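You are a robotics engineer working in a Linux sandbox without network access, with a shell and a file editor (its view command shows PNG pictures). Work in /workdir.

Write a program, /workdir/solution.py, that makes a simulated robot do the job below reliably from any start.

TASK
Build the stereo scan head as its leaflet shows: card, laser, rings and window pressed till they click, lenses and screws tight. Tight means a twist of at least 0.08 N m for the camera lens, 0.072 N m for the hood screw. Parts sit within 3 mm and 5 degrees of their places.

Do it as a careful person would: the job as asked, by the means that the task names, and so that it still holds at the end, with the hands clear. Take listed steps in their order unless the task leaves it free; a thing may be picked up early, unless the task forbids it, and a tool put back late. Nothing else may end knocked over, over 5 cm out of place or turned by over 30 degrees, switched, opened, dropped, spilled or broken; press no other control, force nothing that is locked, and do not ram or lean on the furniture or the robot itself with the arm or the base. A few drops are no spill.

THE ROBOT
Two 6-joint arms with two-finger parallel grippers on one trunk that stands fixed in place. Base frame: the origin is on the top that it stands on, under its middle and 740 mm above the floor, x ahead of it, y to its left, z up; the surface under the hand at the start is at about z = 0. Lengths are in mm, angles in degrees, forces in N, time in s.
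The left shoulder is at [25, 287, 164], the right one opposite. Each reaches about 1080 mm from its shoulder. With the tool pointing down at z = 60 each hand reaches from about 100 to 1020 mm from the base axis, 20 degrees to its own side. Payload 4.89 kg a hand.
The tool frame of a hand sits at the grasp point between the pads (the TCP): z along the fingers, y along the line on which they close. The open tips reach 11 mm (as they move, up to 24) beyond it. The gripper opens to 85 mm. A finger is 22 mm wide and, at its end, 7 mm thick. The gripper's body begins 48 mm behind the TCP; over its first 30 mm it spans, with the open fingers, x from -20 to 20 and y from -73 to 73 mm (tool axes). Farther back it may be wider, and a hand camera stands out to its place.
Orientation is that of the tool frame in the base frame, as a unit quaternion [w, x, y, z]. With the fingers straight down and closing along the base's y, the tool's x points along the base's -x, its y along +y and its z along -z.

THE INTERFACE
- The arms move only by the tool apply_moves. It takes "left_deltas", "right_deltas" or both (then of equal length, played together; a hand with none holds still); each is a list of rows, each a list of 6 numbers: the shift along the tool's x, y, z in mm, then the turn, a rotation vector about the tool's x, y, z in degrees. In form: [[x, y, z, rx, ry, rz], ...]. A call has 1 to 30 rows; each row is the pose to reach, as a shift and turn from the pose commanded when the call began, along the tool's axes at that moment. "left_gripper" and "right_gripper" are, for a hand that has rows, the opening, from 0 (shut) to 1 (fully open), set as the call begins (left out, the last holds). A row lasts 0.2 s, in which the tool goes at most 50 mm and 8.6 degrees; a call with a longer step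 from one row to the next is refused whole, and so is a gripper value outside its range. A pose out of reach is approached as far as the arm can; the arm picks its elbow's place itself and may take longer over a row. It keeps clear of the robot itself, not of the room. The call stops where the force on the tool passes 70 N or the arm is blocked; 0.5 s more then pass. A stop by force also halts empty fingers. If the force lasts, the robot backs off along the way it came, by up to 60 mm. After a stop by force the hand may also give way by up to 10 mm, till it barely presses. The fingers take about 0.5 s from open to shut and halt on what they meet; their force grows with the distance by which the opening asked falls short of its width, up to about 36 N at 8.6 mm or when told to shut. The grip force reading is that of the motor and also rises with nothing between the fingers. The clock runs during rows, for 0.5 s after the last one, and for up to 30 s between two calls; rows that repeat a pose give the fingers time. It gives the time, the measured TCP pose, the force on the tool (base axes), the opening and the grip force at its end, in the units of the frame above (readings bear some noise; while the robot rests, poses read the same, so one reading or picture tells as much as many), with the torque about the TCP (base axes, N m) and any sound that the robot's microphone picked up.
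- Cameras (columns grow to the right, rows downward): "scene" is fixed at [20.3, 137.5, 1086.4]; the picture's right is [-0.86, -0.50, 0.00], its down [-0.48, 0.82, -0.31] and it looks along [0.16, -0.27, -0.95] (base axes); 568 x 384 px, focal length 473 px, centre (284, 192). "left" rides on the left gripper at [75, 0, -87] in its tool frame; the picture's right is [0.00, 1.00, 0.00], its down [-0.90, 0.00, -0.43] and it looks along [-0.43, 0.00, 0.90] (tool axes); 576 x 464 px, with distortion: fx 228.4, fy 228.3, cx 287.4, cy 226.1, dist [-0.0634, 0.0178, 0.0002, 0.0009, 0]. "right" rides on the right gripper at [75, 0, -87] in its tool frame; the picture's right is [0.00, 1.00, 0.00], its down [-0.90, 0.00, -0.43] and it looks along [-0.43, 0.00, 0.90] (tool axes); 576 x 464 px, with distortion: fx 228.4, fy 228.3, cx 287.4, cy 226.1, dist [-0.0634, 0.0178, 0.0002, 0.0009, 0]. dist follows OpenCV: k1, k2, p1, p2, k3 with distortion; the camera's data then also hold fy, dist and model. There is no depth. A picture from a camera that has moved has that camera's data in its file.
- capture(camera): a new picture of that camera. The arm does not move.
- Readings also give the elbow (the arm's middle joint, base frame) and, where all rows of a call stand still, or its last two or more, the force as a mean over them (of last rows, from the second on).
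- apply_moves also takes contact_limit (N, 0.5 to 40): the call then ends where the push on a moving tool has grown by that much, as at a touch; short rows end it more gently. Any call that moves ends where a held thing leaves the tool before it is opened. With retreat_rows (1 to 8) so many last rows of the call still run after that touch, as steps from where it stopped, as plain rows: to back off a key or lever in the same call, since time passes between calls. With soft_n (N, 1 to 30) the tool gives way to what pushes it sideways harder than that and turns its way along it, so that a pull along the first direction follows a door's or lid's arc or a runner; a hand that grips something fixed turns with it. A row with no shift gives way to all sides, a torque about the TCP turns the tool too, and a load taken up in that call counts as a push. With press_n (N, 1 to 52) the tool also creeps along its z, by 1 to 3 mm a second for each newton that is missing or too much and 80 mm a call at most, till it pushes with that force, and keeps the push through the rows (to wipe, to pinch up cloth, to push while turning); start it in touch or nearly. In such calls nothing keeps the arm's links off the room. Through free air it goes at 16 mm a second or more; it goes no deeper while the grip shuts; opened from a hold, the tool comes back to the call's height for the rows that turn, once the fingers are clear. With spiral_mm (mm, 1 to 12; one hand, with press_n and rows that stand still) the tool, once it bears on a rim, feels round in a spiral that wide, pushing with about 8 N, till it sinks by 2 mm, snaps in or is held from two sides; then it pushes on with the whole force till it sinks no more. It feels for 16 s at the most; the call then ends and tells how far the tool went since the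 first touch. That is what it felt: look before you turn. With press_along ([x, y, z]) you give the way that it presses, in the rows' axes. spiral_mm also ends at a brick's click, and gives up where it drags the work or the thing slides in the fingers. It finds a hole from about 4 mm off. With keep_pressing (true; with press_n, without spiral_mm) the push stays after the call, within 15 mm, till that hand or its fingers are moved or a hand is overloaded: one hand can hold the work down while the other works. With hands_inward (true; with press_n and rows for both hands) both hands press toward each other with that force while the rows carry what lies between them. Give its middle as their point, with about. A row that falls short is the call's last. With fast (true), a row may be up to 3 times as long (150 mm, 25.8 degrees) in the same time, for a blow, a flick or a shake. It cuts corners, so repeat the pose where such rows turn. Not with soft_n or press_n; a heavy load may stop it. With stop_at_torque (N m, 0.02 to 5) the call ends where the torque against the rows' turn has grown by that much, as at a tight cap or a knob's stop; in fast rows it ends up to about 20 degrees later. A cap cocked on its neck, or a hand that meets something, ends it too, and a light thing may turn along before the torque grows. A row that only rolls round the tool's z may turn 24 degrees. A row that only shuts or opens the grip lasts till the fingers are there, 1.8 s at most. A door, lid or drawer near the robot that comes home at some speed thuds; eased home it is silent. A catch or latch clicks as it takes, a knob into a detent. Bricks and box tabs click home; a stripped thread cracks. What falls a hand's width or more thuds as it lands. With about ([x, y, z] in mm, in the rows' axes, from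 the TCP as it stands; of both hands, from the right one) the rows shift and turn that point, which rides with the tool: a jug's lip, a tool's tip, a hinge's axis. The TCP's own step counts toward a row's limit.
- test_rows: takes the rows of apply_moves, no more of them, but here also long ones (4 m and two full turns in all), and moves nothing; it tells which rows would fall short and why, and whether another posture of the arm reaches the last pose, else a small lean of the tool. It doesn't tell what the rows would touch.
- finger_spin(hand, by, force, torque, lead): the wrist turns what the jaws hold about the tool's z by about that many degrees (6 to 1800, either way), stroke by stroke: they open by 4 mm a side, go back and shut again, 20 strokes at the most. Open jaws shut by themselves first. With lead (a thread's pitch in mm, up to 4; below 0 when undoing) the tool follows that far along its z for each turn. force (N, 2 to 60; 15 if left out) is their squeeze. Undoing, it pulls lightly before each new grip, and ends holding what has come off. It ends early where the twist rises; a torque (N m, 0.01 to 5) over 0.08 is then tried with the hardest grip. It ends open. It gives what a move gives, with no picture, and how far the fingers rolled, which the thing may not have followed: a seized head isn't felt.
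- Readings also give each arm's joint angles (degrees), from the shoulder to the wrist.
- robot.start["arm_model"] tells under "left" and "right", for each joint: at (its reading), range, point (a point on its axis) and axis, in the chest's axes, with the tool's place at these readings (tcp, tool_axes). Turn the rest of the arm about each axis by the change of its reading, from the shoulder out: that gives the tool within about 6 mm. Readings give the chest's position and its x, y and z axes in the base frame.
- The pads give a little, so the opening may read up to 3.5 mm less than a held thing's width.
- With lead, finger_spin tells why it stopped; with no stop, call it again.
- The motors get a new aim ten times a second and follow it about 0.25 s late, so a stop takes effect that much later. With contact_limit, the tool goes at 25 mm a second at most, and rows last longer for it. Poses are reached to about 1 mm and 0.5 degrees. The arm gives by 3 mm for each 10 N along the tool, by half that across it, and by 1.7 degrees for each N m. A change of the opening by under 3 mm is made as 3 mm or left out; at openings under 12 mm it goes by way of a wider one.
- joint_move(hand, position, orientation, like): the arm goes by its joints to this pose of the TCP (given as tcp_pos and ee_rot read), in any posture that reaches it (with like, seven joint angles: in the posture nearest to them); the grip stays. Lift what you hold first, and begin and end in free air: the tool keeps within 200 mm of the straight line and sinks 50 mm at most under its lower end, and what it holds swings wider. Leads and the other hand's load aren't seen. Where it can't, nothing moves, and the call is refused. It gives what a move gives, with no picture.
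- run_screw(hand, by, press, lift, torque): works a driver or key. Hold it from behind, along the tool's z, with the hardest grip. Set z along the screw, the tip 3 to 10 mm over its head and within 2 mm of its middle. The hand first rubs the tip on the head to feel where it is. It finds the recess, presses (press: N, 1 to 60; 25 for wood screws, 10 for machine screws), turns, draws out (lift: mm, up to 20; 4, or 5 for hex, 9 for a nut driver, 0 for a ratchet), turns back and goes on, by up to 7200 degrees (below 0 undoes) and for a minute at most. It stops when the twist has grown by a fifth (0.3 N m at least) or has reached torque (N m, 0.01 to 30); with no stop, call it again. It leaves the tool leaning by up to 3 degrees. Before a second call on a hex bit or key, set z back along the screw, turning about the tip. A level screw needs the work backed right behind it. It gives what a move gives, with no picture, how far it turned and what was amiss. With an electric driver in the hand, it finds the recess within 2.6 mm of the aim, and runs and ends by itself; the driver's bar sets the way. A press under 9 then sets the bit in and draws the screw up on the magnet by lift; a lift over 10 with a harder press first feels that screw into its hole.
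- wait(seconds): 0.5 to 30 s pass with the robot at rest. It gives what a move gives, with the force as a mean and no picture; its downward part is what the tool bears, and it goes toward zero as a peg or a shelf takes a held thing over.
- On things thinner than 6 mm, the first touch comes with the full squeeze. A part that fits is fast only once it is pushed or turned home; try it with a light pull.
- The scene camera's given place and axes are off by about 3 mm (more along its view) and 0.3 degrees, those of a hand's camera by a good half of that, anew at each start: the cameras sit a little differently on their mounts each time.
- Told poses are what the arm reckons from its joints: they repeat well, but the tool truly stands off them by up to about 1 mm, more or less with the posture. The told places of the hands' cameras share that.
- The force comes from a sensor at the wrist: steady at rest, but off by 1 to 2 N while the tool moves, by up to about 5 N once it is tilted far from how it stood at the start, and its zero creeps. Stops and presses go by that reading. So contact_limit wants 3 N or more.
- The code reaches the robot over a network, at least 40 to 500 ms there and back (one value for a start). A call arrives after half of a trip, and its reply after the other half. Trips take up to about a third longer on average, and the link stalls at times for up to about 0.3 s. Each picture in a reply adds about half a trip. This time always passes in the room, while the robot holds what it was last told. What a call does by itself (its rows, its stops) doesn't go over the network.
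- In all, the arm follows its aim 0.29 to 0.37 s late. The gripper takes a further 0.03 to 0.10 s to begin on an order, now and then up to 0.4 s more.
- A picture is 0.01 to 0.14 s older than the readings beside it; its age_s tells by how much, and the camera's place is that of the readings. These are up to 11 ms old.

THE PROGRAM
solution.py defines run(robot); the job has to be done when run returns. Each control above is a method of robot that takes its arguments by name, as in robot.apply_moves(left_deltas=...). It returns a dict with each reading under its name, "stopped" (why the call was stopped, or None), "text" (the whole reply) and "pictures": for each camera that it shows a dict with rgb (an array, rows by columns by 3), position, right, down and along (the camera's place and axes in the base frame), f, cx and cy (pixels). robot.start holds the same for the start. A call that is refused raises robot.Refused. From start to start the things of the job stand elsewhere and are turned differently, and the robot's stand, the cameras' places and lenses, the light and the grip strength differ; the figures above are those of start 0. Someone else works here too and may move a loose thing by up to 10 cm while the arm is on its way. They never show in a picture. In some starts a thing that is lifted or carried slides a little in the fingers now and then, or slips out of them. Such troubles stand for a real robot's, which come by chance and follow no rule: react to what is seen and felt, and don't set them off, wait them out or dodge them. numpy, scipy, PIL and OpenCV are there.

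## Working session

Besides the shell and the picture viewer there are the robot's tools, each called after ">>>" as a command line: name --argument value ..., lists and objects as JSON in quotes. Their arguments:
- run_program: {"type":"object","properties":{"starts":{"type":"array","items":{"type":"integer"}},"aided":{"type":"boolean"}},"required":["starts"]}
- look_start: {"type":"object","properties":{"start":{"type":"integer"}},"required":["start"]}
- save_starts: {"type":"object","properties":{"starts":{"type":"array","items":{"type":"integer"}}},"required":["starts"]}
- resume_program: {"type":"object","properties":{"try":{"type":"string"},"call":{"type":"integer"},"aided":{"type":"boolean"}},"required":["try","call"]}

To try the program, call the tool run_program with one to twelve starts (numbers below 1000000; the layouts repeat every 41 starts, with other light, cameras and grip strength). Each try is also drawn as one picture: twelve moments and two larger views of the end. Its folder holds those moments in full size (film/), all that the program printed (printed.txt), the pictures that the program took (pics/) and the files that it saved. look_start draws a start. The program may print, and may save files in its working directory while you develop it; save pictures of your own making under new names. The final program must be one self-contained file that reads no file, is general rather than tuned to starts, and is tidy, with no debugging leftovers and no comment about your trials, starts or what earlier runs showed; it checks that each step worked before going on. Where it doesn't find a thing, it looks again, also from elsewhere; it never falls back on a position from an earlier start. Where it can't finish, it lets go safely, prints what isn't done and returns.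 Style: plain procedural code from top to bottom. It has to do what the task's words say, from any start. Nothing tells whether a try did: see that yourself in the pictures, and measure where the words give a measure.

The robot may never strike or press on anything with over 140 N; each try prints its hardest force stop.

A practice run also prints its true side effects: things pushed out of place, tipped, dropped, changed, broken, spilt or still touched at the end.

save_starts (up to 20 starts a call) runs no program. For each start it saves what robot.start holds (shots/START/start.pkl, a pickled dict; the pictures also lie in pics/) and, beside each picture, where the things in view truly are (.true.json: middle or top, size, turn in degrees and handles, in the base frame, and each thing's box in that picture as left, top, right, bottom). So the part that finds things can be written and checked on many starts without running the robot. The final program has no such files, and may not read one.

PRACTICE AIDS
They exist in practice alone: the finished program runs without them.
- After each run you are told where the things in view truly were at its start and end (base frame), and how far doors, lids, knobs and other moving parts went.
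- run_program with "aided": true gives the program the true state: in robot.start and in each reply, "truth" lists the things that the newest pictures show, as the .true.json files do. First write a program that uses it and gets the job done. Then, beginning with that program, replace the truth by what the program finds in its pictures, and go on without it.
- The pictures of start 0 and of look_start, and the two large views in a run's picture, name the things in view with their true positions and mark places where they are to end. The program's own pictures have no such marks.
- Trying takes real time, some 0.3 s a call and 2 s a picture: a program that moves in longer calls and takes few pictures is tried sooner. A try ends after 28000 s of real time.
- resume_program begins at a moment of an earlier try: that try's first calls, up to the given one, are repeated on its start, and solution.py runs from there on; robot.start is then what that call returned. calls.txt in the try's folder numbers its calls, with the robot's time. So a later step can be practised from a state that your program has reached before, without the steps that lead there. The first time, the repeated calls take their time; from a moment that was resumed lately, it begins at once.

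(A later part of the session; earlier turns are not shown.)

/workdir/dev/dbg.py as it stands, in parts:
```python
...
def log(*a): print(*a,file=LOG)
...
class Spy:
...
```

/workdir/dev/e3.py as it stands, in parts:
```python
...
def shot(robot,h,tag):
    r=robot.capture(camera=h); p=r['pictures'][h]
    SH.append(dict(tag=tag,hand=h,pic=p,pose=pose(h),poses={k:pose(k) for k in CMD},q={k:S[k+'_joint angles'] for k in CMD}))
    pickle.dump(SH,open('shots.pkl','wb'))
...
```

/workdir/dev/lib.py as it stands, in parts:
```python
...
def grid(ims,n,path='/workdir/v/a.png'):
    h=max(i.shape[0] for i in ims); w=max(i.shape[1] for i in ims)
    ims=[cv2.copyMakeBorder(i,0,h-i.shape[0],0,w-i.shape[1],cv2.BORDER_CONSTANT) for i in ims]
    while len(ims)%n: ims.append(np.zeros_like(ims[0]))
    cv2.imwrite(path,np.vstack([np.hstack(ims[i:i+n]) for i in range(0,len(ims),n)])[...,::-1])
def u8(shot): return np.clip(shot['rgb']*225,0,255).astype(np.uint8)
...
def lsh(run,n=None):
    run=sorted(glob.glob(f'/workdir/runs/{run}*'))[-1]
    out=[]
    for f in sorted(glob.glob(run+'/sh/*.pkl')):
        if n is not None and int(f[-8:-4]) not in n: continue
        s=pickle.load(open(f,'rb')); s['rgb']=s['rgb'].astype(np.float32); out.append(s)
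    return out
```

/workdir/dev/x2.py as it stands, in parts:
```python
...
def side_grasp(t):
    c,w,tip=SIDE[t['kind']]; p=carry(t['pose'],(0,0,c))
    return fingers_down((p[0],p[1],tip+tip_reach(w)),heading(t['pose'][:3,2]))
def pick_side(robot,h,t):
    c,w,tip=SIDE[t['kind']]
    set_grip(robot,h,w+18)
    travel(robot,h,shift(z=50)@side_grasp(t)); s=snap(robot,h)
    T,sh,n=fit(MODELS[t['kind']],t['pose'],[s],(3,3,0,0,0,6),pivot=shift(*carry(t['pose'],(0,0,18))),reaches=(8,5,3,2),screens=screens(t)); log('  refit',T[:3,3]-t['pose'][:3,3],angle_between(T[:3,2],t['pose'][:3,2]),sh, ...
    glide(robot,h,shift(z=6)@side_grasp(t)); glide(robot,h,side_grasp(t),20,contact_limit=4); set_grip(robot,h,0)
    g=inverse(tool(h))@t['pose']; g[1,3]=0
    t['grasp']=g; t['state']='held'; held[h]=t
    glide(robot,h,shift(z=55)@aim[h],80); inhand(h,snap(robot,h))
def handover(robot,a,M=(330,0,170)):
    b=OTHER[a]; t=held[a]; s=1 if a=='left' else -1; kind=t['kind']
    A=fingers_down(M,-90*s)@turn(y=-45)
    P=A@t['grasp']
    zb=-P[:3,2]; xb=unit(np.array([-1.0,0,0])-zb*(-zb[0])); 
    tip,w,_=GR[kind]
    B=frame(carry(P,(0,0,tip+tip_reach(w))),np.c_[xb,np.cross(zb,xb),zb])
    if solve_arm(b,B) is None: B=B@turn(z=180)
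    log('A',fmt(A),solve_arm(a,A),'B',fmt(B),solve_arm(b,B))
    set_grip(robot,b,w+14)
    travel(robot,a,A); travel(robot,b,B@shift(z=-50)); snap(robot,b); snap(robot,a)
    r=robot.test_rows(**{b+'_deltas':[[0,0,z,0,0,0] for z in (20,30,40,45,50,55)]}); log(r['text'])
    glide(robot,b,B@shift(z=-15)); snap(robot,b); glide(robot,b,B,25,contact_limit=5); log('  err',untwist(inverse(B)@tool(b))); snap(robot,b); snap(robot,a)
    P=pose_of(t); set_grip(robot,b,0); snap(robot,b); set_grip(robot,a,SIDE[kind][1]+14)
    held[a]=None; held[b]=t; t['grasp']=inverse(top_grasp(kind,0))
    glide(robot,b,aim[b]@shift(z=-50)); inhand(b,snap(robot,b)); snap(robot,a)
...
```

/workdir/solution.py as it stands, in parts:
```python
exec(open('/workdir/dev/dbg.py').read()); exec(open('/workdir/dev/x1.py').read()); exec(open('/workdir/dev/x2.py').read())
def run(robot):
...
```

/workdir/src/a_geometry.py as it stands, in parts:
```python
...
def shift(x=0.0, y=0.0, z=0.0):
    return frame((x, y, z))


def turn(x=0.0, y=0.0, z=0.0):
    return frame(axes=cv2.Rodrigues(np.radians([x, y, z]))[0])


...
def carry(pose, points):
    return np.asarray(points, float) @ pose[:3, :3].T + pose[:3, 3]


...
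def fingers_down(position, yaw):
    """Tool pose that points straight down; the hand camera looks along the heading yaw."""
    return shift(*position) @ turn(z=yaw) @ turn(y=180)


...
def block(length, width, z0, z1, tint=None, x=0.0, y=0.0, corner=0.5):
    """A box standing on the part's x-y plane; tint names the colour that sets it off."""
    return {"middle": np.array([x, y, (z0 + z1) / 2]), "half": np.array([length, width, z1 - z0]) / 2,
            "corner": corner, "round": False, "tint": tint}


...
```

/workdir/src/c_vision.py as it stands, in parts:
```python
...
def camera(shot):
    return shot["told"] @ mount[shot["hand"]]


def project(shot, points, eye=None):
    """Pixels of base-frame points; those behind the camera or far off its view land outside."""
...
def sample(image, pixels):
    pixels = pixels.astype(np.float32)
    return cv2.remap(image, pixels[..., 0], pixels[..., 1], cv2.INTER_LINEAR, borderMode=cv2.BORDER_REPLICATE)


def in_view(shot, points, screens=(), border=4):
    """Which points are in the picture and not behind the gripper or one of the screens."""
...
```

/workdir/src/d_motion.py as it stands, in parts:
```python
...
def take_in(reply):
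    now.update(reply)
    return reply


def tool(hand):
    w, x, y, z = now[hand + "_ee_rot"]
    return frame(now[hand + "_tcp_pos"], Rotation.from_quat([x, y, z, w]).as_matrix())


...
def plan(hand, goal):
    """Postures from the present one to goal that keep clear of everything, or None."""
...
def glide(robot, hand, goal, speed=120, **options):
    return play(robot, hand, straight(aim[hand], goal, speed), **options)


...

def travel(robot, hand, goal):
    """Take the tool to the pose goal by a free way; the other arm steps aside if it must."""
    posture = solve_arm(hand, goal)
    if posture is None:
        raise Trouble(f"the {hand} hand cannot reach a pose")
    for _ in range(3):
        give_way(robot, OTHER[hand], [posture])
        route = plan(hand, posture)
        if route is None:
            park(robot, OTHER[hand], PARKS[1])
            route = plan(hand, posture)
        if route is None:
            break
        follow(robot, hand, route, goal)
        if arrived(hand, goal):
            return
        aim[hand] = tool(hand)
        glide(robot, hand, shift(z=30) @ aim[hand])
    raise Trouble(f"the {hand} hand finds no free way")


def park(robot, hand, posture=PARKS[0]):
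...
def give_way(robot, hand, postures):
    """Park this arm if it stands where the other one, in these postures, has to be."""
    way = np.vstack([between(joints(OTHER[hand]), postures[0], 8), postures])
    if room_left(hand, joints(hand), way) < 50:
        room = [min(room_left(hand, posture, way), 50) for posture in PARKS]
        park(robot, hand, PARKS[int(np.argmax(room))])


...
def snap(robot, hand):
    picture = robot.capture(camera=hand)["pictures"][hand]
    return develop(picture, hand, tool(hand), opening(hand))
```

View /workdir/v/a.png

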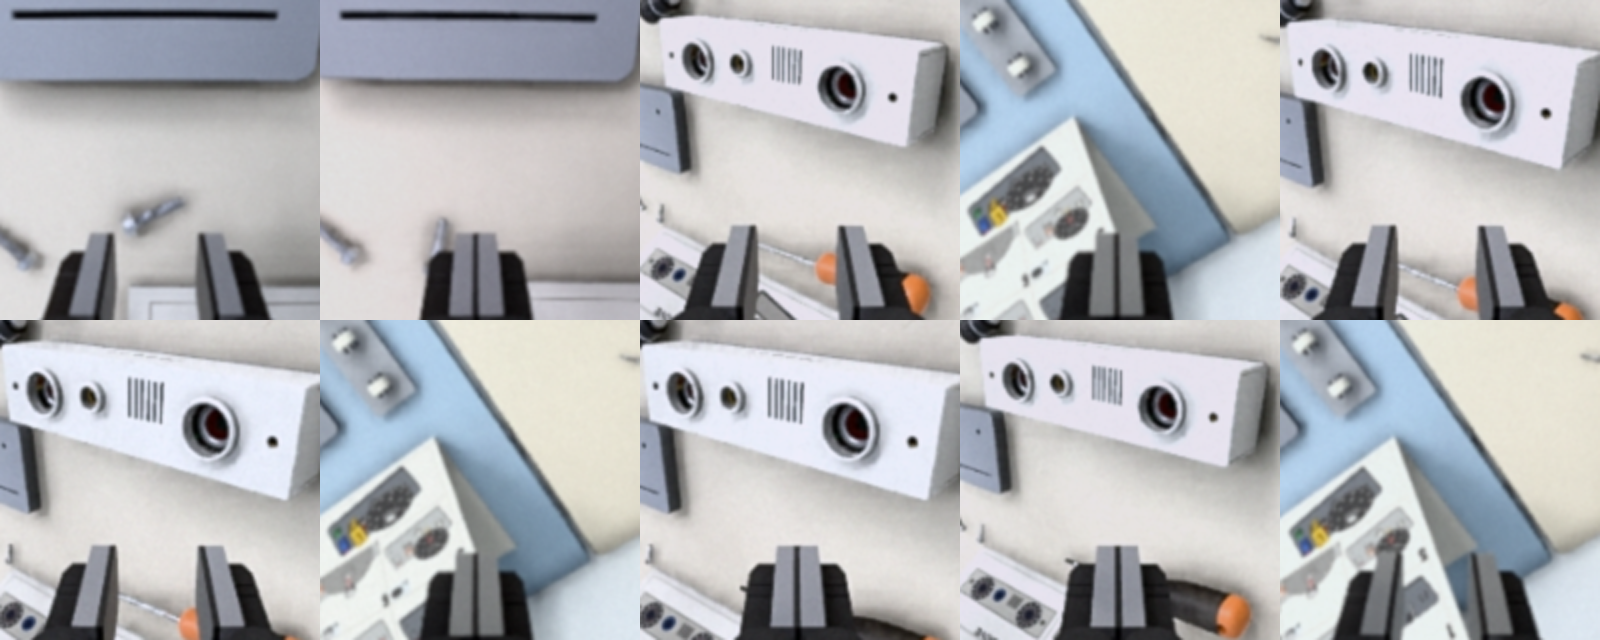

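```bash
cd /workdir && python3 - <<'EOF'
s=open('src/d_motion.py').read()
s=s.replace('def travel(robot, hand, goal):','def travel(robot, hand, goal, alone=True):')
s=s.replace('''        give_way(robot, OTHER[hand], [posture])
        route = plan(hand, posture)
        if route is None:''','''        if alone:
            give_way(robot, OTHER[hand], [posture])
        route = plan(hand, posture)
        if route is None and alone:''')
open('src/d_motion.py','w').write(s)
s=open('dev/x2.py').read()
s=s.replace("travel(robot,b,B@shift(z=-50))","travel(robot,b,B@shift(z=-50),False)")
s=s.replace("""side_grasp(t)); s=snap(robot,h)
""","""side_grasp(t)); s=snap(robot,h)
    from_truth(t,s); glide(robot,h,shift(z=50)@side_grasp(t)); s=snap(robot,h)
""")
s+='''
def pose_from_truth(t):
    k=NAMES.get(t['name']); x,y,z=t['centre']
    if k=='driver': return shift(x,y,15)@turn(z=t['yaw'])@turn(y=-87)@shift(z=-95)
    if t['tilt']>45:
        L={'laser':42,'lens':41,'screw':26}[k]; return shift(x,y,z)@turn(z=t['yaw']+(0 if k=='laser' else 180))@turn(y=t['tilt'])@shift(z=-L/2)
    return shift(x,y,t['foot_top_z'][0])@turn(z=t['yaw']+(90 if k=='sink' else 0))
def from_truth(t,s):
    tr=s['truth']['things'] if isinstance(s['truth'],dict) else s['truth']
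    c=[pose_from_truth(u) for u in tr if NAMES.get(u['name'])==t['kind']]
    P=min(c,key=lambda P:np.linalg.norm(P[:3,3]-t['pose'][:3,3])); log('  truth',fmt(P),'had',fmt(t['pose'])); t['pose']=P
'''
open('dev/x2.py','w').write(s)
EOF
```

```text
(no output)
```

>>> resume_program --try "008_start8" --call 169 --aided true

```text
start 8: the program ran to its end; ended at 334 s after 39 calls; force stops 0; side effects: none; picture: runs/010_start8/film.png
truly, at the start (base frame, mm): scan head chassis middle [320.0, -96.0, 23.0], turned -91.0 degrees; copper heat sink middle [88.0, -236.0, 17.0], turned 144.0 degrees; camera module middle [248.0, 71.0, 18.0], turned -16.0 degrees; camera module middle [191.0, -19.0, 18.0], turned 64.0 degrees; scan head hood middle [405.0, -100.0, 25.0], turned -87.0 degrees; circuit card middle [435.0, -304.0, 22.0], turned -89.0 degrees; laser module middle [500.0, -240.0, 10.0], turned 157.0 degrees; camera lens middle [279.0, -256.0, 13.0], turned 112.0 degrees; camera lens middle [116.0, -101.0, 13.0], turned -50.0 degrees; hood screw middle [526.0, -360.0, 3.0], turned -134.0 degrees; lamp ring middle [535.0, 195.0, 6.0], turned -47.0 degrees; hood screw middle [511.0, -300.0, 3.0], turned -179.0 degrees; lamp ring middle [128.0, 69.0, 6.0], turned 146.0 degrees; laser window middle [246.0, -193.0, 8.0], turned -149.0 degrees; scan head leaflet middle [642.0, -100.0, 133.0], turned -90.0 degrees; cross screwdriver middle [496.0, -64.0, 15.0], turned -82.0 degrees
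truly, at the end (base frame, mm): scan head chassis middle [321.0, -96.0, 23.0], turned -91.0 degrees; camera module middle [323.0, -28.0, 24.0], turned -91.0 degrees; camera module middle [320.0, -164.0, 24.0], turned -1.0 degrees; scan head hood middle [321.0, -96.0, 31.0], turned -91.0 degrees; laser module middle [316.0, -116.0, 27.0], turned -94.0 degrees; camera lens middle [279.0, -256.0, 13.0], turned 112.0 degrees; camera lens middle [116.0, -101.0, 13.0], turned -50.0 degrees; hood screw middle [526.0, -360.0, 3.0], turned -134.0 degrees; lamp ring middle [535.0, 195.0, 6.0], turned -47.0 degrees; hood screw middle [513.0, -306.0, 3.0], turned -176.0 degrees; lamp ring middle [128.0, 69.0, 6.0], turned 146.0 degrees; laser window middle [246.0, -193.0, 8.0], turned -149.0 degrees; card and screw holder middle [411.0, -304.0, 8.0], turned -89.0 degrees; cross screwdriver middle [496.0, -64.0, 15.0], turned -82.0 degrees; scan head leaflet middle [642.0, -100.0, 133.0], turned -90.0 degrees; roller middle [323.0, -615.0, 27.0], turned 0.0 degrees
```

```bash
cd /workdir && dev/lg 010 400 | head -16; python3 - <<'EOF'
exec(open('/workdir/dev/lib.py').read())
S=lsh('010'); print([s['n'] for s in S])
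for s in S[:3]: print([t for t in s['truth'] if 'screw'==t['name'][-5:]])
grid([cv2.resize(u8(s)[150:290,220:360],None,fx=3,fy=3,interpolation=cv2.INTER_CUBIC) for s in S[:3]],3)
EOF
```

```text
#170 282.6 {'left': 23} l:[431.0, 515.9, 467.4] F[-0.1, -0.2, -0.5] w64.4  
#171 283.9 {'right': 1, 'right_gripper': 0.27058823529411763} r:[428.2, -515.7, 468.8] F[0.7, 0.9, -0.2] w23.6  
#172 287.8 {'right': 15} r:[499.7, -300.1, 75.0] F[0.1, 0.5, -0.1] w23.6  
#173 snap right by pick_side
  truth [ 498.1  -300.23    1.42] z[0.992, 0.017, 0.122] yaw 1.0 had [ 498.1  -300.23    1.42] z[0.992, 0.017, 0.122] yaw 1.0
#174 289.1 {'right': 1} r:[499.8, -300.4, 75.2] F[0.3, 0.7, -0.3] w23.6  
#175 snap right by pick_side
  refit [-3.53 -1.82  0.  ] 1.0574591912495963 0.11427894248203802 44
#176 290.7 {'right': 2} r:[497.1, -301.9, 31.4] F[0.6, 0.2, 0.2] w23.6  
#177 292.2 {'right': 2, 'contact_limit': 4} r:[497.1, -302.0, 27.3] F[0.3, 0.4, 1.3] w23.6 stopped in row 2 (right hand) TOUCH
#178 293.4 {'right': 1, 'right_gripper': 0.0} r:[497.1, -301.9, 27.9] F[-0.4, 1.4, 1.6] w0.0  
#179 295.1 {'right': 4} r:[496.6, -302.6, 82.1] F[0.1, 0.9, -0.4] w0.0  
#180 snap right by pick_side
  inhand screw [-0. -0. -0.  0. -0. -0.] [ 2.53  0.   26.48] 0.0 0
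A [330.   0. 170.] z[0.0, 0.707, -0.707] yaw -90.0 [ 21.27  -3.4  139.24 155.78  48.78 -61.17] B [329.94  45.93 186.59] z[0.001, -0.616, -0.788] yaw -180.0 [ 17.43 -12.83 137.68 138.12  54.06  21.77]
#181 297.1 {'left': 1, 'left_gripper': 0.27058823529411763} l:[431.2, 515.7, 467.3] F[-0.3, -0.3, -0.3] w22.8  
[173, 175, 180, 184, 185, 188, 190, 191, 193, 196, 197, 200, 202, 204, 206, 208]
[{'name': 'hood screw', 'centre': [526.0, -360.0, 3.0], 'size': [9.0, 9.0, 26.0], 'yaw': -134.0, 'tilt': 83, 'foot_top_z': [-3.0, 10.0]}, {'name': 'hood screw', 'centre': [511.0, -300.0, 3.0], 'size': [9.0, 9.0, 26.0], 'yaw': -179.0, 'tilt': 83, 'foot_top_z': [-4.0, 10.0]}]
[{'name': 'hood screw', 'centre': [526.0, -360.0, 3.0], 'size': [9.0, 9.0, 26.0], 'yaw': -134.0, 'tilt': 83, 'foot_top_z': [-3.0, 10.0]}, {'name': 'hood screw', 'centre': [511.0, -300.0, 3.0], 'size': [9.0, 9.0, 26.0], 'yaw': -179.0, 'tilt': 83, 'foot_top_z': [-4.0, 10.0]}]
[{'name': 'hood screw', 'centre': [526.0, -360.0, 3.0], 'size': [9.0, 9.0, 26.0], 'yaw': -134.0, 'tilt': 83, 'foot_top_z': [-3.0, 10.0]}, {'name': 'hood screw', 'centre': [513.0, -306.0, 3.0], 'size': [9.0, 9.0, 26.0], 'yaw': -176.0, 'tilt': 83, 'foot_top_z': [-4.0, 10.0]}]
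```

View /workdir/v/a.png

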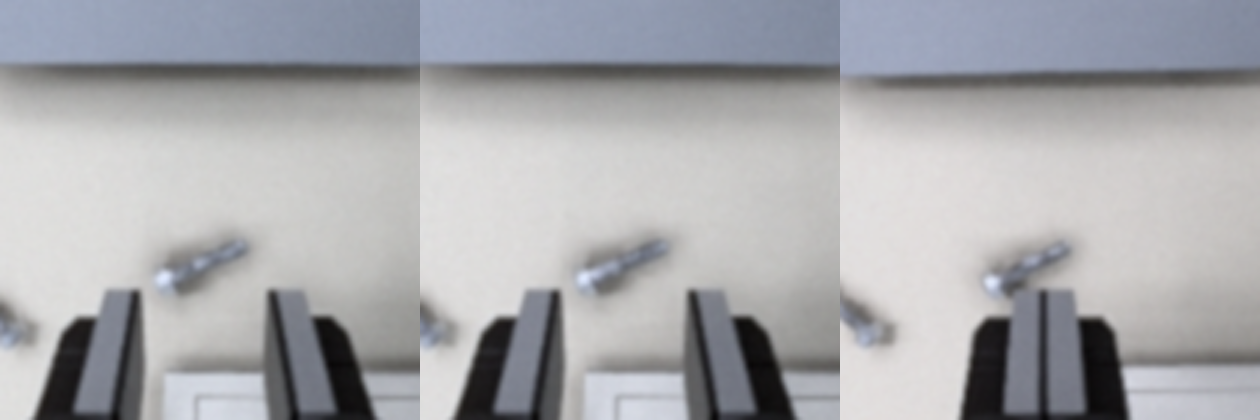

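```bash
cd /workdir
python3 - <<'EOF'
exec(open('/workdir/dev/lib.py').read())
import collections
other=collections.defaultdict(list)
for n in range(20):
    s=pickle.load(open(f'shots/{n}/start.pkl','rb'))
    seen={}
    for c in ['scene','left','right']:
        for t in json.load(open(f'/workdir/shots/{n}/pics/000_{c}.true.json'))['things']: seen[(t['name'],tuple(t['centre']))]=t
    print(n,s['left_tcp_pos'],s['right_tcp_pos'],s['left_ee_rot'],[ (t['name'][:9],t['centre'][:2],t['yaw']) for t in seen.values() if 'leaflet' in t['name']],[ (t['centre'][:2],t['yaw']) for t in seen.values() if 'chassis' in t['name']])
    for t in seen.values(): other[t['name']].append(t)
for k,v in other.items():
    c=np.array([t['centre'] for t in v]); print(k,len(v),c.min(0),c.max(0),v[0]['size'])
EOF
```

```text
0 [539.2, 156.2, 282.8] [520.3, -209.9, 299.0] [0.0, 0.0, 1.0, 0.0] [('scan head', [589.0, -84.0], -94.0)] [([253.0, -59.0], -92.0)]
1 [548.3, 118.2, 275.1] [500.6, -330.4, 342.3] [0.0, -0.001, 1.0, 0.0] [('scan head', [592.0, -56.0], -91.0)] [([188.0, -75.0], 174.0)]
2 [558.5, 54.7, 323.3] [596.6, -531.7, 303.6] [0.0, -0.001, 1.0, 0.0] [('scan head', [596.0, -133.0], -89.0), ('turntable', [517.0, -815.0], -90.0)] [([274.0, -80.0], -86.0)]
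3 [556.1, 72.8, 312.2] [541.3, -416.3, 328.6] [0.0, 0.0, 1.0, 0.0] [('scan head', [587.0, -52.0], -90.0)] [([271.0, 11.0], 90.0)]
4 [629.8, 273.6, 323.1] [537.7, -254.9, 251.7] [0.0, 0.0, 1.0, 0.0] [('scan head', [574.0, -53.0], -91.0), ('set-up le', [592.0, 520.0], -90.0)] [([264.0, -53.0], -90.0)]
5 [560.6, 8.1, 236.9] [513.2, -281.9, 272.2] [0.0, -0.001, 1.0, 0.001] [('scan head', [580.0, 43.0], -89.0)] [([258.0, -50.0], -90.0)]
6 [551.3, 102.8, 301.1] [576.5, -456.4, 278.6] [-0.001, -0.003, 1.0, -0.001] [('scan head', [581.0, -93.0], -94.0), ('turntable', [517.0, -765.0], -90.0)] [([267.0, -60.0], -95.0)]
7 [504.9, 245.6, 332.2] [586.9, -255.4, 335.9] [0.001, 0.0, 1.0, 0.0] [('scan head', [596.0, -77.0], -89.0)] [([176.0, -68.0], 1.0)]
8 [474.6, -4.5, 285.3] [559.1, -477.0, 279.3] [0.001, 0.0, 1.0, 0.0] [('scan head', [642.0, -100.0], -90.0)] [([320.0, -96.0], -91.0)]
9 [579.0, 208.9, 300.4] [517.4, -217.8, 269.3] [0.0, -0.001, 1.0, -0.001] [('scan head', [591.0, -33.0], -89.0)] [([252.0, -26.0], -92.0)]
10 [645.2, 52.7, 249.0] [456.8, -431.2, 293.8] [0.0, 0.0, 1.0, 0.0] [('scan head', [638.0, -42.0], -90.0)] [([308.0, -124.0], -85.0)]
11 [561.5, 1.6, 301.9] [422.4, -479.5, 246.6] [0.001, -0.001, 1.0, 0.0] [('scan head', [647.0, -112.0], -89.0)] [([178.0, -189.0], 123.0)]
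12 [623.8, 242.6, 326.7] [597.3, -291.7, 289.4] [0.0, -0.001, 1.0, 0.0] [('scan head', [591.0, 1.0], -89.0), ('set-up le', [591.0, 520.0], -90.0)] [([248.0, -47.0], -93.0)]
13 [474.0, -23.8, 295.4] [492.8, -584.9, 345.2] [0.0, 0.0, 1.0, -0.001] [('scan head', [632.0, -223.0], -92.0)] [([218.0, -374.0], 92.0)]
14 [473.5, -33.5, 252.1] [499.1, -570.1, 266.9] [-0.001, -0.001, 1.0, 0.0] [('scan head', [635.0, -133.0], -88.0)] [([423.0, -443.0], -2.0)]
15 [628.1, 192.5, 281.6] [505.4, -244.4, 273.3] [0.0, 0.0, 1.0, 0.0] [('scan head', [591.0, -42.0], -89.0)] [([263.0, -43.0], -89.0)]
16 [547.7, 120.1, 252.8] [636.0, -457.7, 275.5] [0.0, 0.0, 1.0, 0.0] [('scan head', [588.0, -20.0], -88.0)] [([102.0, -151.0], -173.0)]
17 [560.1, 28.8, 306.2] [576.1, -429.2, 337.9] [0.0, 0.0, 1.0, 0.0] [('scan head', [642.0, -150.0], -90.0)] [([300.0, -153.0], -91.0)]
18 [639.1, 39.0, 246.0] [504.9, -411.1, 244.5] [0.0, 0.003, 1.0, -0.002] [('scan head', [644.0, -62.0], -89.0)] [([308.0, -100.0], -90.0)]
19 [560.0, 35.2, 334.2] [480.5, -403.0, 335.9] [0.0, 0.0, 1.0, 0.0] [('scan head', [648.0, -108.0], -91.0)] [([189.0, -148.0], -80.0)]
scan head chassis 20 [ 102. -443.   23.] [423.  11.  23.] [234.0, 58.0, 46.0]
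copper heat sink 17 [  88. -424.   17.] [474.  10.  17.] [25.0, 25.0, 34.0]
camera module 40 [  16. -119.   18.] [485. 276.  18.] [29.0, 29.0, 36.0]
scan head hood 19 [ 127. -163.   25.] [410.   5.  25.] [234.0, 58.0, 49.0]
circuit card 20 [ 350. -376.   22.] [ 489. -250.   22.] [80.0, 6.0, 37.0]
laser module 19 [  40. -471.   10.] [509.  31.  10.] [20.0, 20.0, 42.0]
camera lens 39 [  83. -256.   13.] [516. 227.  13.] [27.0, 27.0, 41.0]
lamp ring 40 [102. -78.   6.] [584. 272.   6.] [52.0, 52.0, 12.0]
laser window 18 [  92. -403.    8.] [536.  21.   8.] [27.0, 27.0, 15.0]
scan head leaflet 20 [ 574. -223.  133.] [648.  43. 133.] [420.0, 193.0, 265.0]
target tower 14 [335. 172.  52.] [385. 328.  52.] [30.0, 26.0, 81.0]
cross screwdriver 17 [ 419. -158.   15.] [505. -10.  15.] [204.0, 34.0, 31.0]
hood screw 16 [ 218. -439.    3.] [526.  20.   3.] [9.0, 9.0, 26.0]
turntable leaflet 2 [ 517. -815.  133.] [ 517. -765.  133.] [420.0, 193.0, 265.0]
roller 6 [ 333. -615.   27.] [ 383. -565.   27.] [26.0, 24.0, 24.0]
card and screw holder 10 [ 338. -370.    8.] [ 467. -246.    8.] [110.0, 90.0, 16.0]
set-up leaflet 2 [591. 520. 133.] [592. 520. 133.] [420.0, 193.0, 265.0]
clamp strap 1 [423. 386.   6.] [423. 386.   6.] [72.0, 20.0, 12.0]
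```

```bash
cd /workdir && cat > solution.py <<'EOF'
exec(open('/workdir/dev/dbg.py').read())
def run(robot):
    robot=Spy(robot); take_in(robot.start)
    bench['fixtures']=[(np.eye(4),[block(400,2000,0,265,x=720)])]
    for h in HANDS:
        aim[h]=tool(h); glide(robot,h,shift(z=max(345-aim[h][2,3],1))@aim[h],left_gripper=0.1) if h=='left' else glide(robot,h,shift(z=max(345-aim[h][2,3],1))@aim[h],right_gripper=0.1)
    V={'left':[(290,150,390,10,45),(380,200,300,0,0),(380,0,300,0,0),(240,0,300,0,0),(110,0,300,0,0),(100,200,300,0,0),(240,200,300,0,0)],
       'right':[(290,-300,390,-10,45),(380,-380,300,0,0),(380,-190,300,0,0),(240,-190,300,0,0),(100,-190,300,0,0),(240,-380,300,0,0)]}
    for h in HANDS:
        for x,y,z,yaw,lean in V[h]:
            P=fingers_down((x,y,z),yaw)@turn(y=-lean)@shift(-75,0,87)
            try: travel(robot,h,P)
            except Trouble as e: log('TROUBLE',e,x,y); continue
            snap(robot,h); glide(robot,h,aim[h]@shift(y=45 if h=='right' else -45),200); snap(robot,h)
        park(robot,h)
EOF
```

```text
(no output)
```

>>> run_program --starts '[1,4,11,13,14,16]' --aided true

```text
start 1: the program ran to its end; ended at 54 s after 56 calls; force stops 0; side effects: none; picture: runs/011_start1/film.png
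truly, at the start (base frame, mm): scan head chassis middle [188.0, -75.0, 23.0], turned 174.0 degrees; copper heat sink middle [241.0, 10.0, 17.0], turned -95.0 degrees; camera module middle [105.0, 110.0, 18.0], turned 29.0 degrees; camera module middle [87.0, 192.0, 18.0], turned 111.0 degrees; scan head hood middle [360.0, -63.0, 25.0], turned -92.0 degrees; circuit card middle [362.0, -271.0, 22.0], turned -59.0 degrees; laser module middle [509.0, -312.0, 10.0], turned 177.0 degrees; camera lens middle [237.0, 102.0, 13.0], turned 133.0 degrees; camera lens middle [149.0, 38.0, 13.0], turned 108.0 degrees; hood screw middle [425.0, -171.0, 3.0], turned -144.0 degrees; lamp ring middle [417.0, 130.0, 6.0], turned 180.0 degrees; lamp ring middle [339.0, 198.0, 6.0], turned 19.0 degrees; laser window middle [188.0, -210.0, 8.0], turned -94.0 degrees; scan head leaflet middle [592.0, -56.0, 133.0], turned -91.0 degrees; cross screwdriver middle [448.0, -26.0, 15.0], turned -86.0 degrees; target tower middle [335.0, 272.0, 52.0], turned -90.0 degrees
truly, at the end (base frame, mm): scan head chassis middle [188.0, -75.0, 23.0], turned 174.0 degrees; copper heat sink middle [241.0, 10.0, 17.0], turned -95.0 degrees; camera module middle [105.0, 110.0, 18.0], turned 29.0 degrees; camera module middle [87.0, 192.0, 18.0], turned 111.0 degrees; scan head hood middle [360.0, -63.0, 25.0], turned -92.0 degrees; circuit card middle [362.0, -271.0, 22.0], turned -59.0 degrees; laser module middle [509.0, -312.0, 10.0], turned 177.0 degrees; camera lens middle [237.0, 102.0, 13.0], turned 133.0 degrees; camera lens middle [149.0, 38.0, 13.0], turned 108.0 degrees; hood screw middle [425.0, -171.0, 3.0], turned -144.0 degrees; lamp ring middle [417.0, 130.0, 6.0], turned 180.0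 degrees; lamp ring middle [339.0, 198.0, 6.0], turned 19.0 degrees; laser window middle [188.0, -210.0, 8.0], turned -94.0 degrees; set-up leaflet middle [591.0, 520.0, 133.0], turned -90.0 degrees

start 4: the program ran to its end; ended at 57 s after 56 calls; force stops 0; side effects: none; picture: runs/011_start4/film.png
truly, at the start (base frame, mm): scan head chassis middle [264.0, -53.0, 23.0], turned -90.0 degrees; copper heat sink middle [287.0, -419.0, 17.0], turned -25.0 degrees; camera module middle [167.0, 218.0, 18.0], turned 79.0 degrees; camera module middle [124.0, 126.0, 18.0], turned -16.0 degrees; scan head hood middle [347.0, -53.0, 25.0], turned -95.0 degrees; circuit card middle [380.0, -310.0, 22.0], turned -99.0 degrees; laser module middle [217.0, -251.0, 10.0], turned -117.0 degrees; camera lens middle [435.0, 132.0, 13.0], turned -32.0 degrees; camera lens middle [186.0, 18.0, 13.0], turned -100.0 degrees; lamp ring middle [289.0, 137.0, 6.0], turned -122.0 degrees; lamp ring middle [430.0, 272.0, 6.0], turned -165.0 degrees; laser window middle [112.0, -18.0, 8.0], turned 125.0 degrees; scan head leaflet middle [574.0, -53.0, 133.0], turned -91.0 degrees; card and screw holder middle [358.0, -307.0, 8.0], turned -99.0 degrees; cross screwdriver middle [427.0, -93.0, 15.0], turned -88.0 degrees; set-up leaflet middle [592.0, 520.0, 133.0], turned -90.0 degrees
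truly, at the end (base frame, mm): scan head chassis middle [264.0, -53.0, 23.0], turned -90.0 degrees; copper heat sink middle [287.0, -419.0, 17.0], turned -25.0 degrees; camera module middle [167.0, 218.0, 18.0], turned 79.0 degrees; camera module middle [124.0, 126.0, 18.0], turned -16.0 degrees; scan head hood middle [347.0, -53.0, 25.0], turned -95.0 degrees; circuit card middle [380.0, -310.0, 22.0], turned -99.0 degrees; laser module middle [217.0, -251.0, 10.0], turned -117.0 degrees; camera lens middle [435.0, 132.0, 13.0], turned -32.0 degrees; camera lens middle [186.0, 18.0, 13.0], turned -100.0 degrees; hood screw middle [161.0, -72.0, 3.0], turned -133.0 degrees; lamp ring middle [289.0, 137.0, 6.0], turned -122.0 degrees; lamp ring middle [430.0, 272.0, 6.0], turned -165.0 degrees; laser window middle [112.0, -18.0, 8.0], turned 125.0 degrees; set-up leaflet middle [592.0, 520.0, 133.0], turned -90.0 degrees; target tower middle [335.0, 328.0, 52.0], turned -90.0 degrees

start 11: the program ran to its end; ended at 62 s after 56 calls; force stops 0; side effects: none; picture: runs/011_start11/film.png
truly, at the start (base frame, mm): scan head chassis middle [178.0, -189.0, 23.0], turned 123.0 degrees; copper heat sink middle [286.0, -421.0, 17.0], turned 16.0 degrees; camera module middle [89.0, 100.0, 18.0], turned -1.0 degrees; camera module middle [341.0, -17.0, 18.0], turned 162.0 degrees; scan head hood middle [408.0, -81.0, 25.0], turned -91.0 degrees; circuit card middle [415.0, -374.0, 22.0], turned -101.0 degrees; laser module middle [240.0, -349.0, 10.0], turned 163.0 degrees; camera lens middle [496.0, 60.0, 13.0], turned 97.0 degrees; camera lens middle [317.0, -164.0, 13.0], turned 1.0 degrees; hood screw middle [383.0, -255.0, 3.0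], turned 55.0 degrees; lamp ring middle [401.0, 129.0, 6.0], turned -53.0 degrees; lamp ring middle [542.0, 175.0, 6.0], turned 29.0 degrees; laser window middle [490.0, -365.0, 8.0], turned 63.0 degrees; scan head leaflet middle [647.0, -112.0, 133.0], turned -89.0 degrees; roller middle [383.0, -615.0, 27.0], turned 0.0 degrees; card and screw holder middle [393.0, -370.0, 8.0], turned -101.0 degrees
truly, at the end (base frame, mm): scan head chassis middle [178.0, -189.0, 23.0], turned 123.0 degrees; copper heat sink middle [286.0, -421.0, 17.0], turned 16.0 degrees; camera module middle [89.0, 100.0, 18.0], turned -1.0 degrees; camera module middle [341.0, -17.0, 18.0], turned 162.0 degrees; scan head hood middle [408.0, -81.0, 25.0], turned -91.0 degrees; circuit card middle [415.0, -374.0, 22.0], turned -101.0 degrees; laser module middle [240.0, -349.0, 10.0], turned 163.0 degrees; camera lens middle [496.0, 60.0, 13.0], turned 97.0 degrees; camera lens middle [317.0, -164.0, 13.0], turned 1.0 degrees; hood screw middle [383.0, -255.0, 3.0], turned 55.0 degrees; lamp ring middle [401.0, 129.0, 6.0], turned -53.0 degrees; hood screw middle [178.0, -350.0, 3.0], turned 10.0 degrees; lamp ring middle [542.0, 175.0, 6.0], turned 29.0 degrees; laser window middle [490.0, -365.0, 8.0], turned 63.0 degrees; set-up leaflet middle [642.0, 470.0, 133.0], turned -90.0 degrees

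start 13: the program ran to its end; ended at 72 s after 56 calls; force stops 0; side effects: none; picture: runs/011_start13/film.png
truly, at the start (base frame, mm): scan head chassis middle [218.0, -374.0, 23.0], turned 92.0 degrees; copper heat sink middle [195.0, -94.0, 17.0], turned 47.0 degrees; camera module middle [215.0, 139.0, 18.0], turned 0.0 degrees; camera module middle [130.0, -106.0, 18.0], turned 30.0 degrees; scan head hood middle [355.0, -71.0, 25.0], turned -75.0 degrees; circuit card middle [385.0, -301.0, 22.0], turned -91.0 degrees; laser module middle [453.0, -364.0, 10.0], turned 147.0 degrees; camera lens middle [92.0, 5.0, 13.0], turned 130.0 degrees; camera lens middle [270.0, 137.0, 13.0], turned 178.0 degrees; lamp ring middle [444.0, 118.0, 6.0], turned -74.0 degrees; hood screw middle [250.0, -147.0, 3.0], turned -126.0 degrees; lamp ring middle [584.0, 78.0, 6.0], turned 80.0 degrees; laser window middle [117.0, -202.0, 8.0], turned -153.0 degrees; cross screwdriver middle [477.0, -72.0, 15.0], turned -85.0 degrees; scan head leaflet middle [632.0, -223.0, 133.0], turned -92.0 degrees; roller middle [383.0, -615.0, 27.0], turned 0.0 degrees
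truly, at the end (base frame, mm): scan head chassis middle [218.0, -374.0, 23.0], turned 92.0 degrees; copper heat sink middle [195.0, -94.0, 17.0], turned 47.0 degrees; camera module middle [215.0, 139.0, 18.0], turned 0.0 degrees; camera module middle [130.0, -106.0, 18.0], turned 30.0 degrees; scan head hood middle [355.0, -71.0, 25.0], turned -75.0 degrees; circuit card middle [385.0, -301.0, 22.0], turned -91.0 degrees; laser module middle [453.0, -364.0, 10.0], turned 147.0 degrees; camera lens middle [92.0, 5.0, 13.0], turned 130.0 degrees; camera lens middle [270.0, 137.0, 13.0], turned 178.0 degrees; hood screw middle [234.0, -80.0, 3.0], turned 156.0 degrees; lamp ring middle [444.0, 118.0, 6.0], turned -74.0 degrees; hood screw middle [250.0, -147.0, 3.0], turned -126.0 degrees; lamp ring middle [584.0, 78.0, 6.0], turned 80.0 degrees; laser window middle [117.0, -202.0, 8.0], turned -153.0 degrees; set-up leaflet middle [642.0, 470.0, 133.0], turned -90.0 degrees

start 14: the program ran to its end; ended at 64 s after 56 calls; force stops 0; side effects: none; picture: runs/011_start14/film.png
truly, at the start (base frame, mm): scan head chassis middle [423.0, -443.0, 23.0], turned -2.0 degrees; copper heat sink middle [177.0, -175.0, 17.0], turned -166.0 degrees; camera module middle [274.0, 101.0, 18.0], turned -103.0 degrees; camera module middle [295.0, -85.0, 18.0], turned -153.0 degrees; scan head hood middle [383.0, -94.0, 25.0], turned 86.0 degrees; circuit card middle [386.0, -321.0, 22.0], turned -95.0 degrees; laser module middle [314.0, 28.0, 10.0], turned 78.0 degrees; camera lens middle [89.0, 93.0, 13.0], turned -31.0 degrees; camera lens middle [83.0, -44.0, 13.0], turned -18.0 degrees; hood screw middle [489.0, -291.0, 3.0], turned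 -143.0 degrees; lamp ring middle [160.0, -40.0, 6.0], turned -146.0 degrees; lamp ring middle [475.0, 194.0, 6.0], turned -37.0 degrees; laser window middle [225.0, -116.0, 8.0], turned -179.0 degrees; cross screwdriver middle [468.0, -46.0, 15.0], turned -81.0 degrees; scan head leaflet middle [635.0, -133.0, 133.0], turned -88.0 degrees; roller middle [383.0, -615.0, 27.0], turned 0.0 degrees
truly, at the end (base frame, mm): scan head chassis middle [423.0, -443.0, 23.0], turned -2.0 degrees; copper heat sink middle [177.0, -175.0, 17.0], turned -166.0 degrees; camera module middle [274.0, 101.0, 18.0], turned -103.0 degrees; camera module middle [295.0, -85.0, 18.0], turned -153.0 degrees; scan head hood middle [383.0, -94.0, 25.0], turned 86.0 degrees; circuit card middle [386.0, -321.0, 22.0], turned -95.0 degrees; laser module middle [314.0, 28.0, 10.0], turned 78.0 degrees; camera lens middle [89.0, 93.0, 13.0], turned -31.0 degrees; camera lens middle [83.0, -44.0, 13.0], turned -18.0 degrees; hood screw middle [489.0, -291.0, 3.0], turned -143.0 degrees; lamp ring middle [160.0, -40.0, 6.0], turned -146.0 degrees; hood screw middle [248.0, -58.0, 3.0], turned 33.0 degrees; lamp ring middle [475.0, 194.0, 6.0], turned -37.0 degrees; laser window middle [225.0, -116.0, 8.0], turned -179.0 degrees; set-up leaflet middle [642.0, 470.0, 133.0], turned -90.0 degrees

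start 16: the program ran to its end; ended at 76 s after 56 calls; force stops 0; side effects: none; picture: runs/011_start16/film.png
truly, at the start (base frame, mm): scan head chassis middle [102.0, -151.0, 23.0], turned -173.0 degrees; copper heat sink middle [468.0, -340.0, 17.0], turned -53.0 degrees; camera module middle [156.0, -27.0, 18.0], turned -75.0 degrees; camera module middle [407.0, 243.0, 18.0], turned -7.0 degrees; scan head hood middle [314.0, -65.0, 25.0], turned 87.0 degrees; circuit card middle [385.0, -278.0, 22.0], turned -73.0 degrees; laser module middle [253.0, -280.0, 10.0], turned 172.0 degrees; camera lens middle [116.0, 227.0, 13.0], turned -44.0 degrees; camera lens middle [214.0, 88.0, 13.0], turned -57.0 degrees; hood screw middle [383.0, -81.0, 3.0], turned 45.0 degrees; lamp ring middle [276.0, 174.0, 6.0], turned 179.0 degrees; lamp ring middle [358.0, 154.0, 6.0], turned -73.0 degrees; scan head leaflet middle [588.0, -20.0, 133.0], turned -88.0 degrees; cross screwdriver middle [441.0, -56.0, 15.0], turned -83.0 degrees; target tower middle [335.0, 272.0, 52.0], turned -90.0 degrees; target tower middle [335.0, 328.0, 52.0], turned -90.0 degrees
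truly, at the end (base frame, mm): scan head chassis middle [102.0, -151.0, 23.0], turned -173.0 degrees; copper heat sink middle [468.0, -340.0, 17.0], turned -53.0 degrees; camera module middle [156.0, -27.0, 18.0], turned -75.0 degrees; camera module middle [407.0, 243.0, 18.0], turned -7.0 degrees; scan head hood middle [314.0, -65.0, 25.0], turned 87.0 degrees; circuit card middle [385.0, -278.0, 22.0], turned -73.0 degrees; laser module middle [253.0, -280.0, 10.0], turned 172.0 degrees; camera lens middle [116.0, 227.0, 13.0], turned -44.0 degrees; camera lens middle [214.0, 88.0, 13.0], turned -57.0 degrees; hood screw middle [383.0, -81.0, 3.0], turned 45.0 degrees; lamp ring middle [276.0, 174.0, 6.0], turned 179.0 degrees; hood screw middle [362.0, -389.0, 3.0], turned -139.0 degrees; lamp ring middle [358.0, 154.0, 6.0], turned -73.0 degrees; laser window middle [214.0, -336.0, 8.0], turned 41.0 degrees; set-up leaflet middle [591.0, 520.0, 133.0], turned -90.0 degrees; target tower middle [335.0, 328.0, 52.0], turned -90.0 degrees
```

```bash
cd /workdir && cat >> src/c_vision.py <<'EOF'


def rays(shot, pixels):
    """Directions (camera axes, z = 1) of these pixels."""
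    (fx, fy), (cx, cy) = shot["focal"], shot["centre"]
    matrix = np.array([[fx, 0, cx], [0, fy, cy], [0, 0, 1]])
    flat = cv2.undistortPoints(np.float32(pixels).reshape(-1, 1, 2), matrix, shot["dist"])[:, 0]
    return np.c_[flat, np.ones(len(flat))]


def unhidden(shot):
    """The picture's pixels that the hand itself does not cover (1, else 0)."""
    if "unhidden" not in shot:
        height, width = shot["rgb"].shape[:2]
        pixels = np.mgrid[1.5:height:4, 1.5:width:4][::-1].reshape(2, -1).T
        seen = in_view(shot, carry(camera(shot), 150 * rays(shot, pixels)), border=0).reshape(height // 4, -1)
        seen = cv2.resize(cv2.erode(seen.astype(np.float32), np.ones((3, 3))), (width, height))
        seen[340:] = 0
        shot["unhidden"] = cv2.copyMakeBorder(seen[2:-2, 2:-2], 2, 2, 2, 2, cv2.BORDER_CONSTANT)
    return shot["unhidden"]
EOF
python3 - <<'EOF'
exec(open('/workdir/dev/lib.py').read())
S=lsh('011_start16'); print(len(S))
grid([cv2.resize((u8(s)*(0.5+0.5*unhidden(s))[...,None]).astype(np.uint8),None,fx=.75,fy=.75,interpolation=cv2.INTER_AREA) for s in S[::2][:12]],4)
EOF
```

```text
26
```

View /workdir/v/a.png

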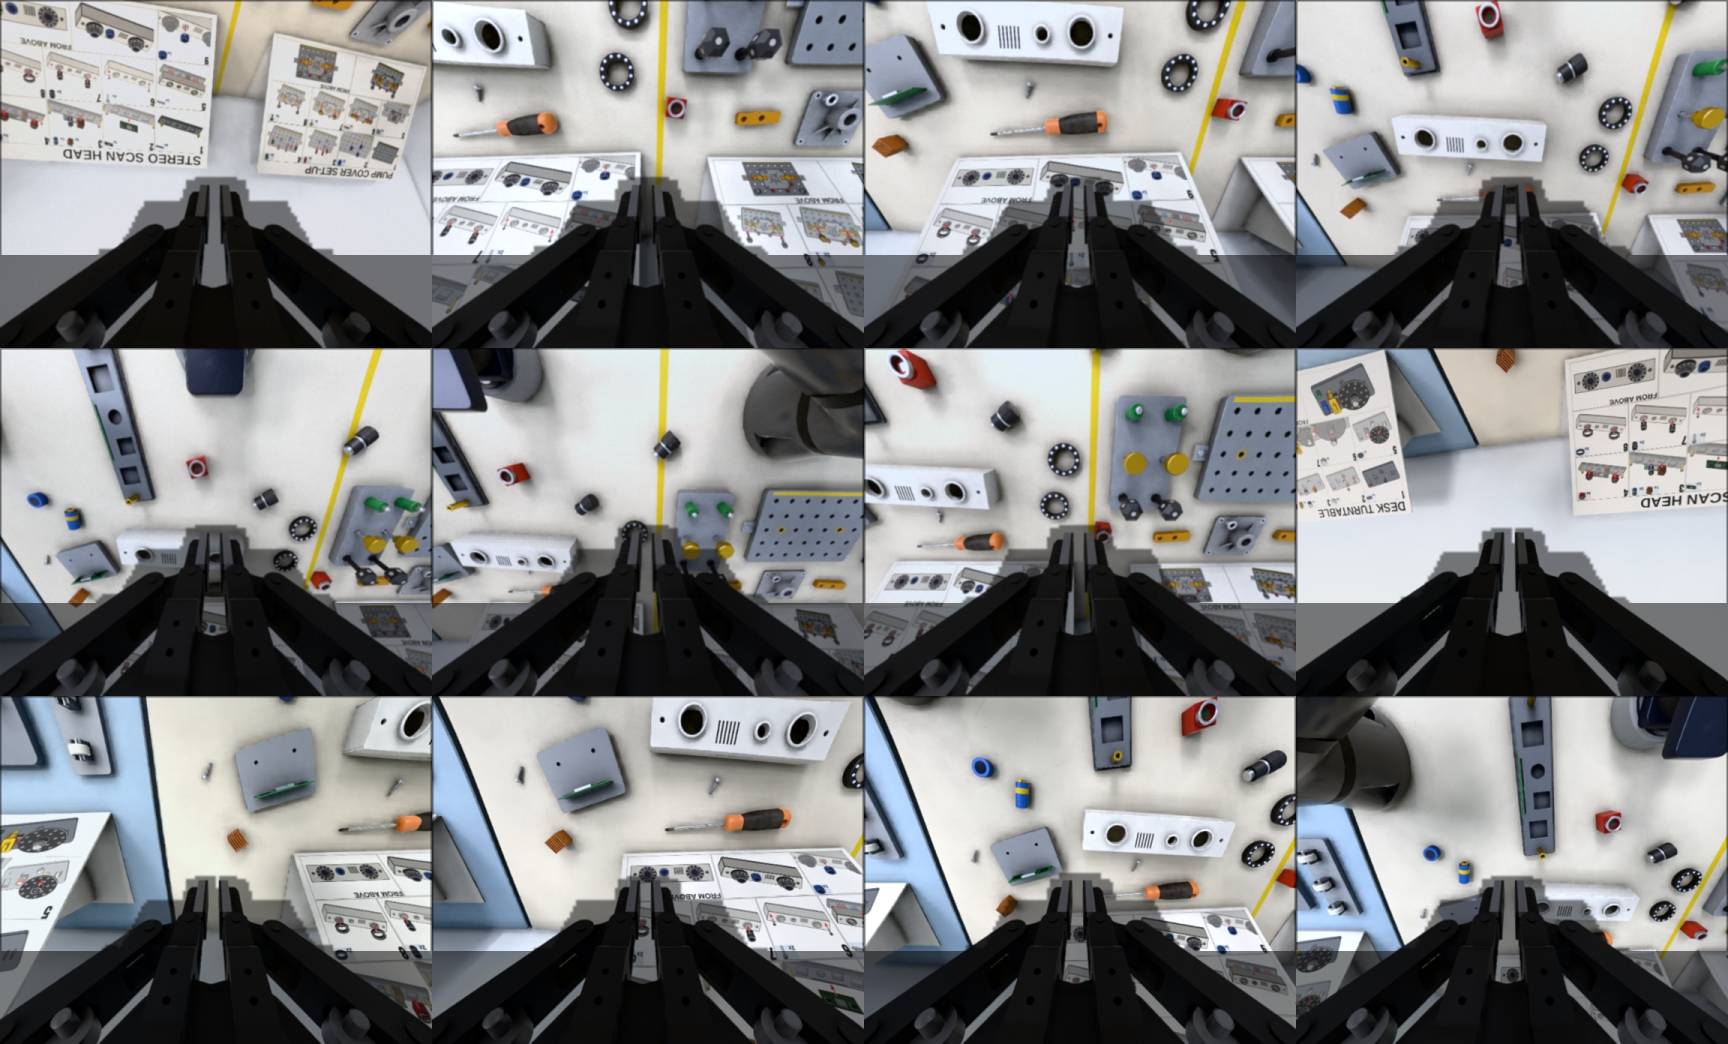

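```bash
cd /workdir && cat > dev/p1.py <<'EOF'
exec(open('/workdir/dev/lib.py').read())
def ortho(S,z,xs,ys):
    X=np.stack(np.broadcast_arrays(xs[:,None],ys[None,:],float(z)),-1)
    ims=[];ws=[]
    for s in S:
        uv=project(s,X); e=camera(s)[:3,3]; v=e-X; d=np.linalg.norm(v,axis=-1)
        ims.append(sample(s['rgb'],uv)); ws.append(sample(unhidden(s),uv)*(v[...,2]/d)**8)
    ims=np.array(ims); ws=np.array(ws)
    return (ims*ws[...,None]).sum(0)/(ws.sum(0)[...,None]+1e-9)
if __name__=='__main__':
    out=[]
    for r in ['1','4','11','14']:
        S=lsh('011_start'+r+'/..'*0) if 0 else [dict(s,rgb=s['rgb'].astype(np.float32)) for s in [pickle.load(open(f,'rb')) for f in sorted(glob.glob(f'/workdir/runs/011_start{r}/sh/*.pkl'))]]
        S=[s for s in S if s['tool'][2,2]<-0.9]
        o=ortho(S,4,np.arange(-40,620,1.1),np.arange(-560,400,1.1)); out.append(np.clip(o*215,0,255).astype(np.uint8))
    grid(out,2)
EOF
sed -i "s#run=sorted(glob.glob(f'/workdir/runs/{run}\*'))\[-1\]#run=f'/workdir/runs/{run}' if os.path.isdir(f'/workdir/runs/{run}') else sorted(glob.glob(f'/workdir/runs/{run}*'))[-1]#" dev/lib.py; python3 dev/p1.py
```

```text
(no output)
```

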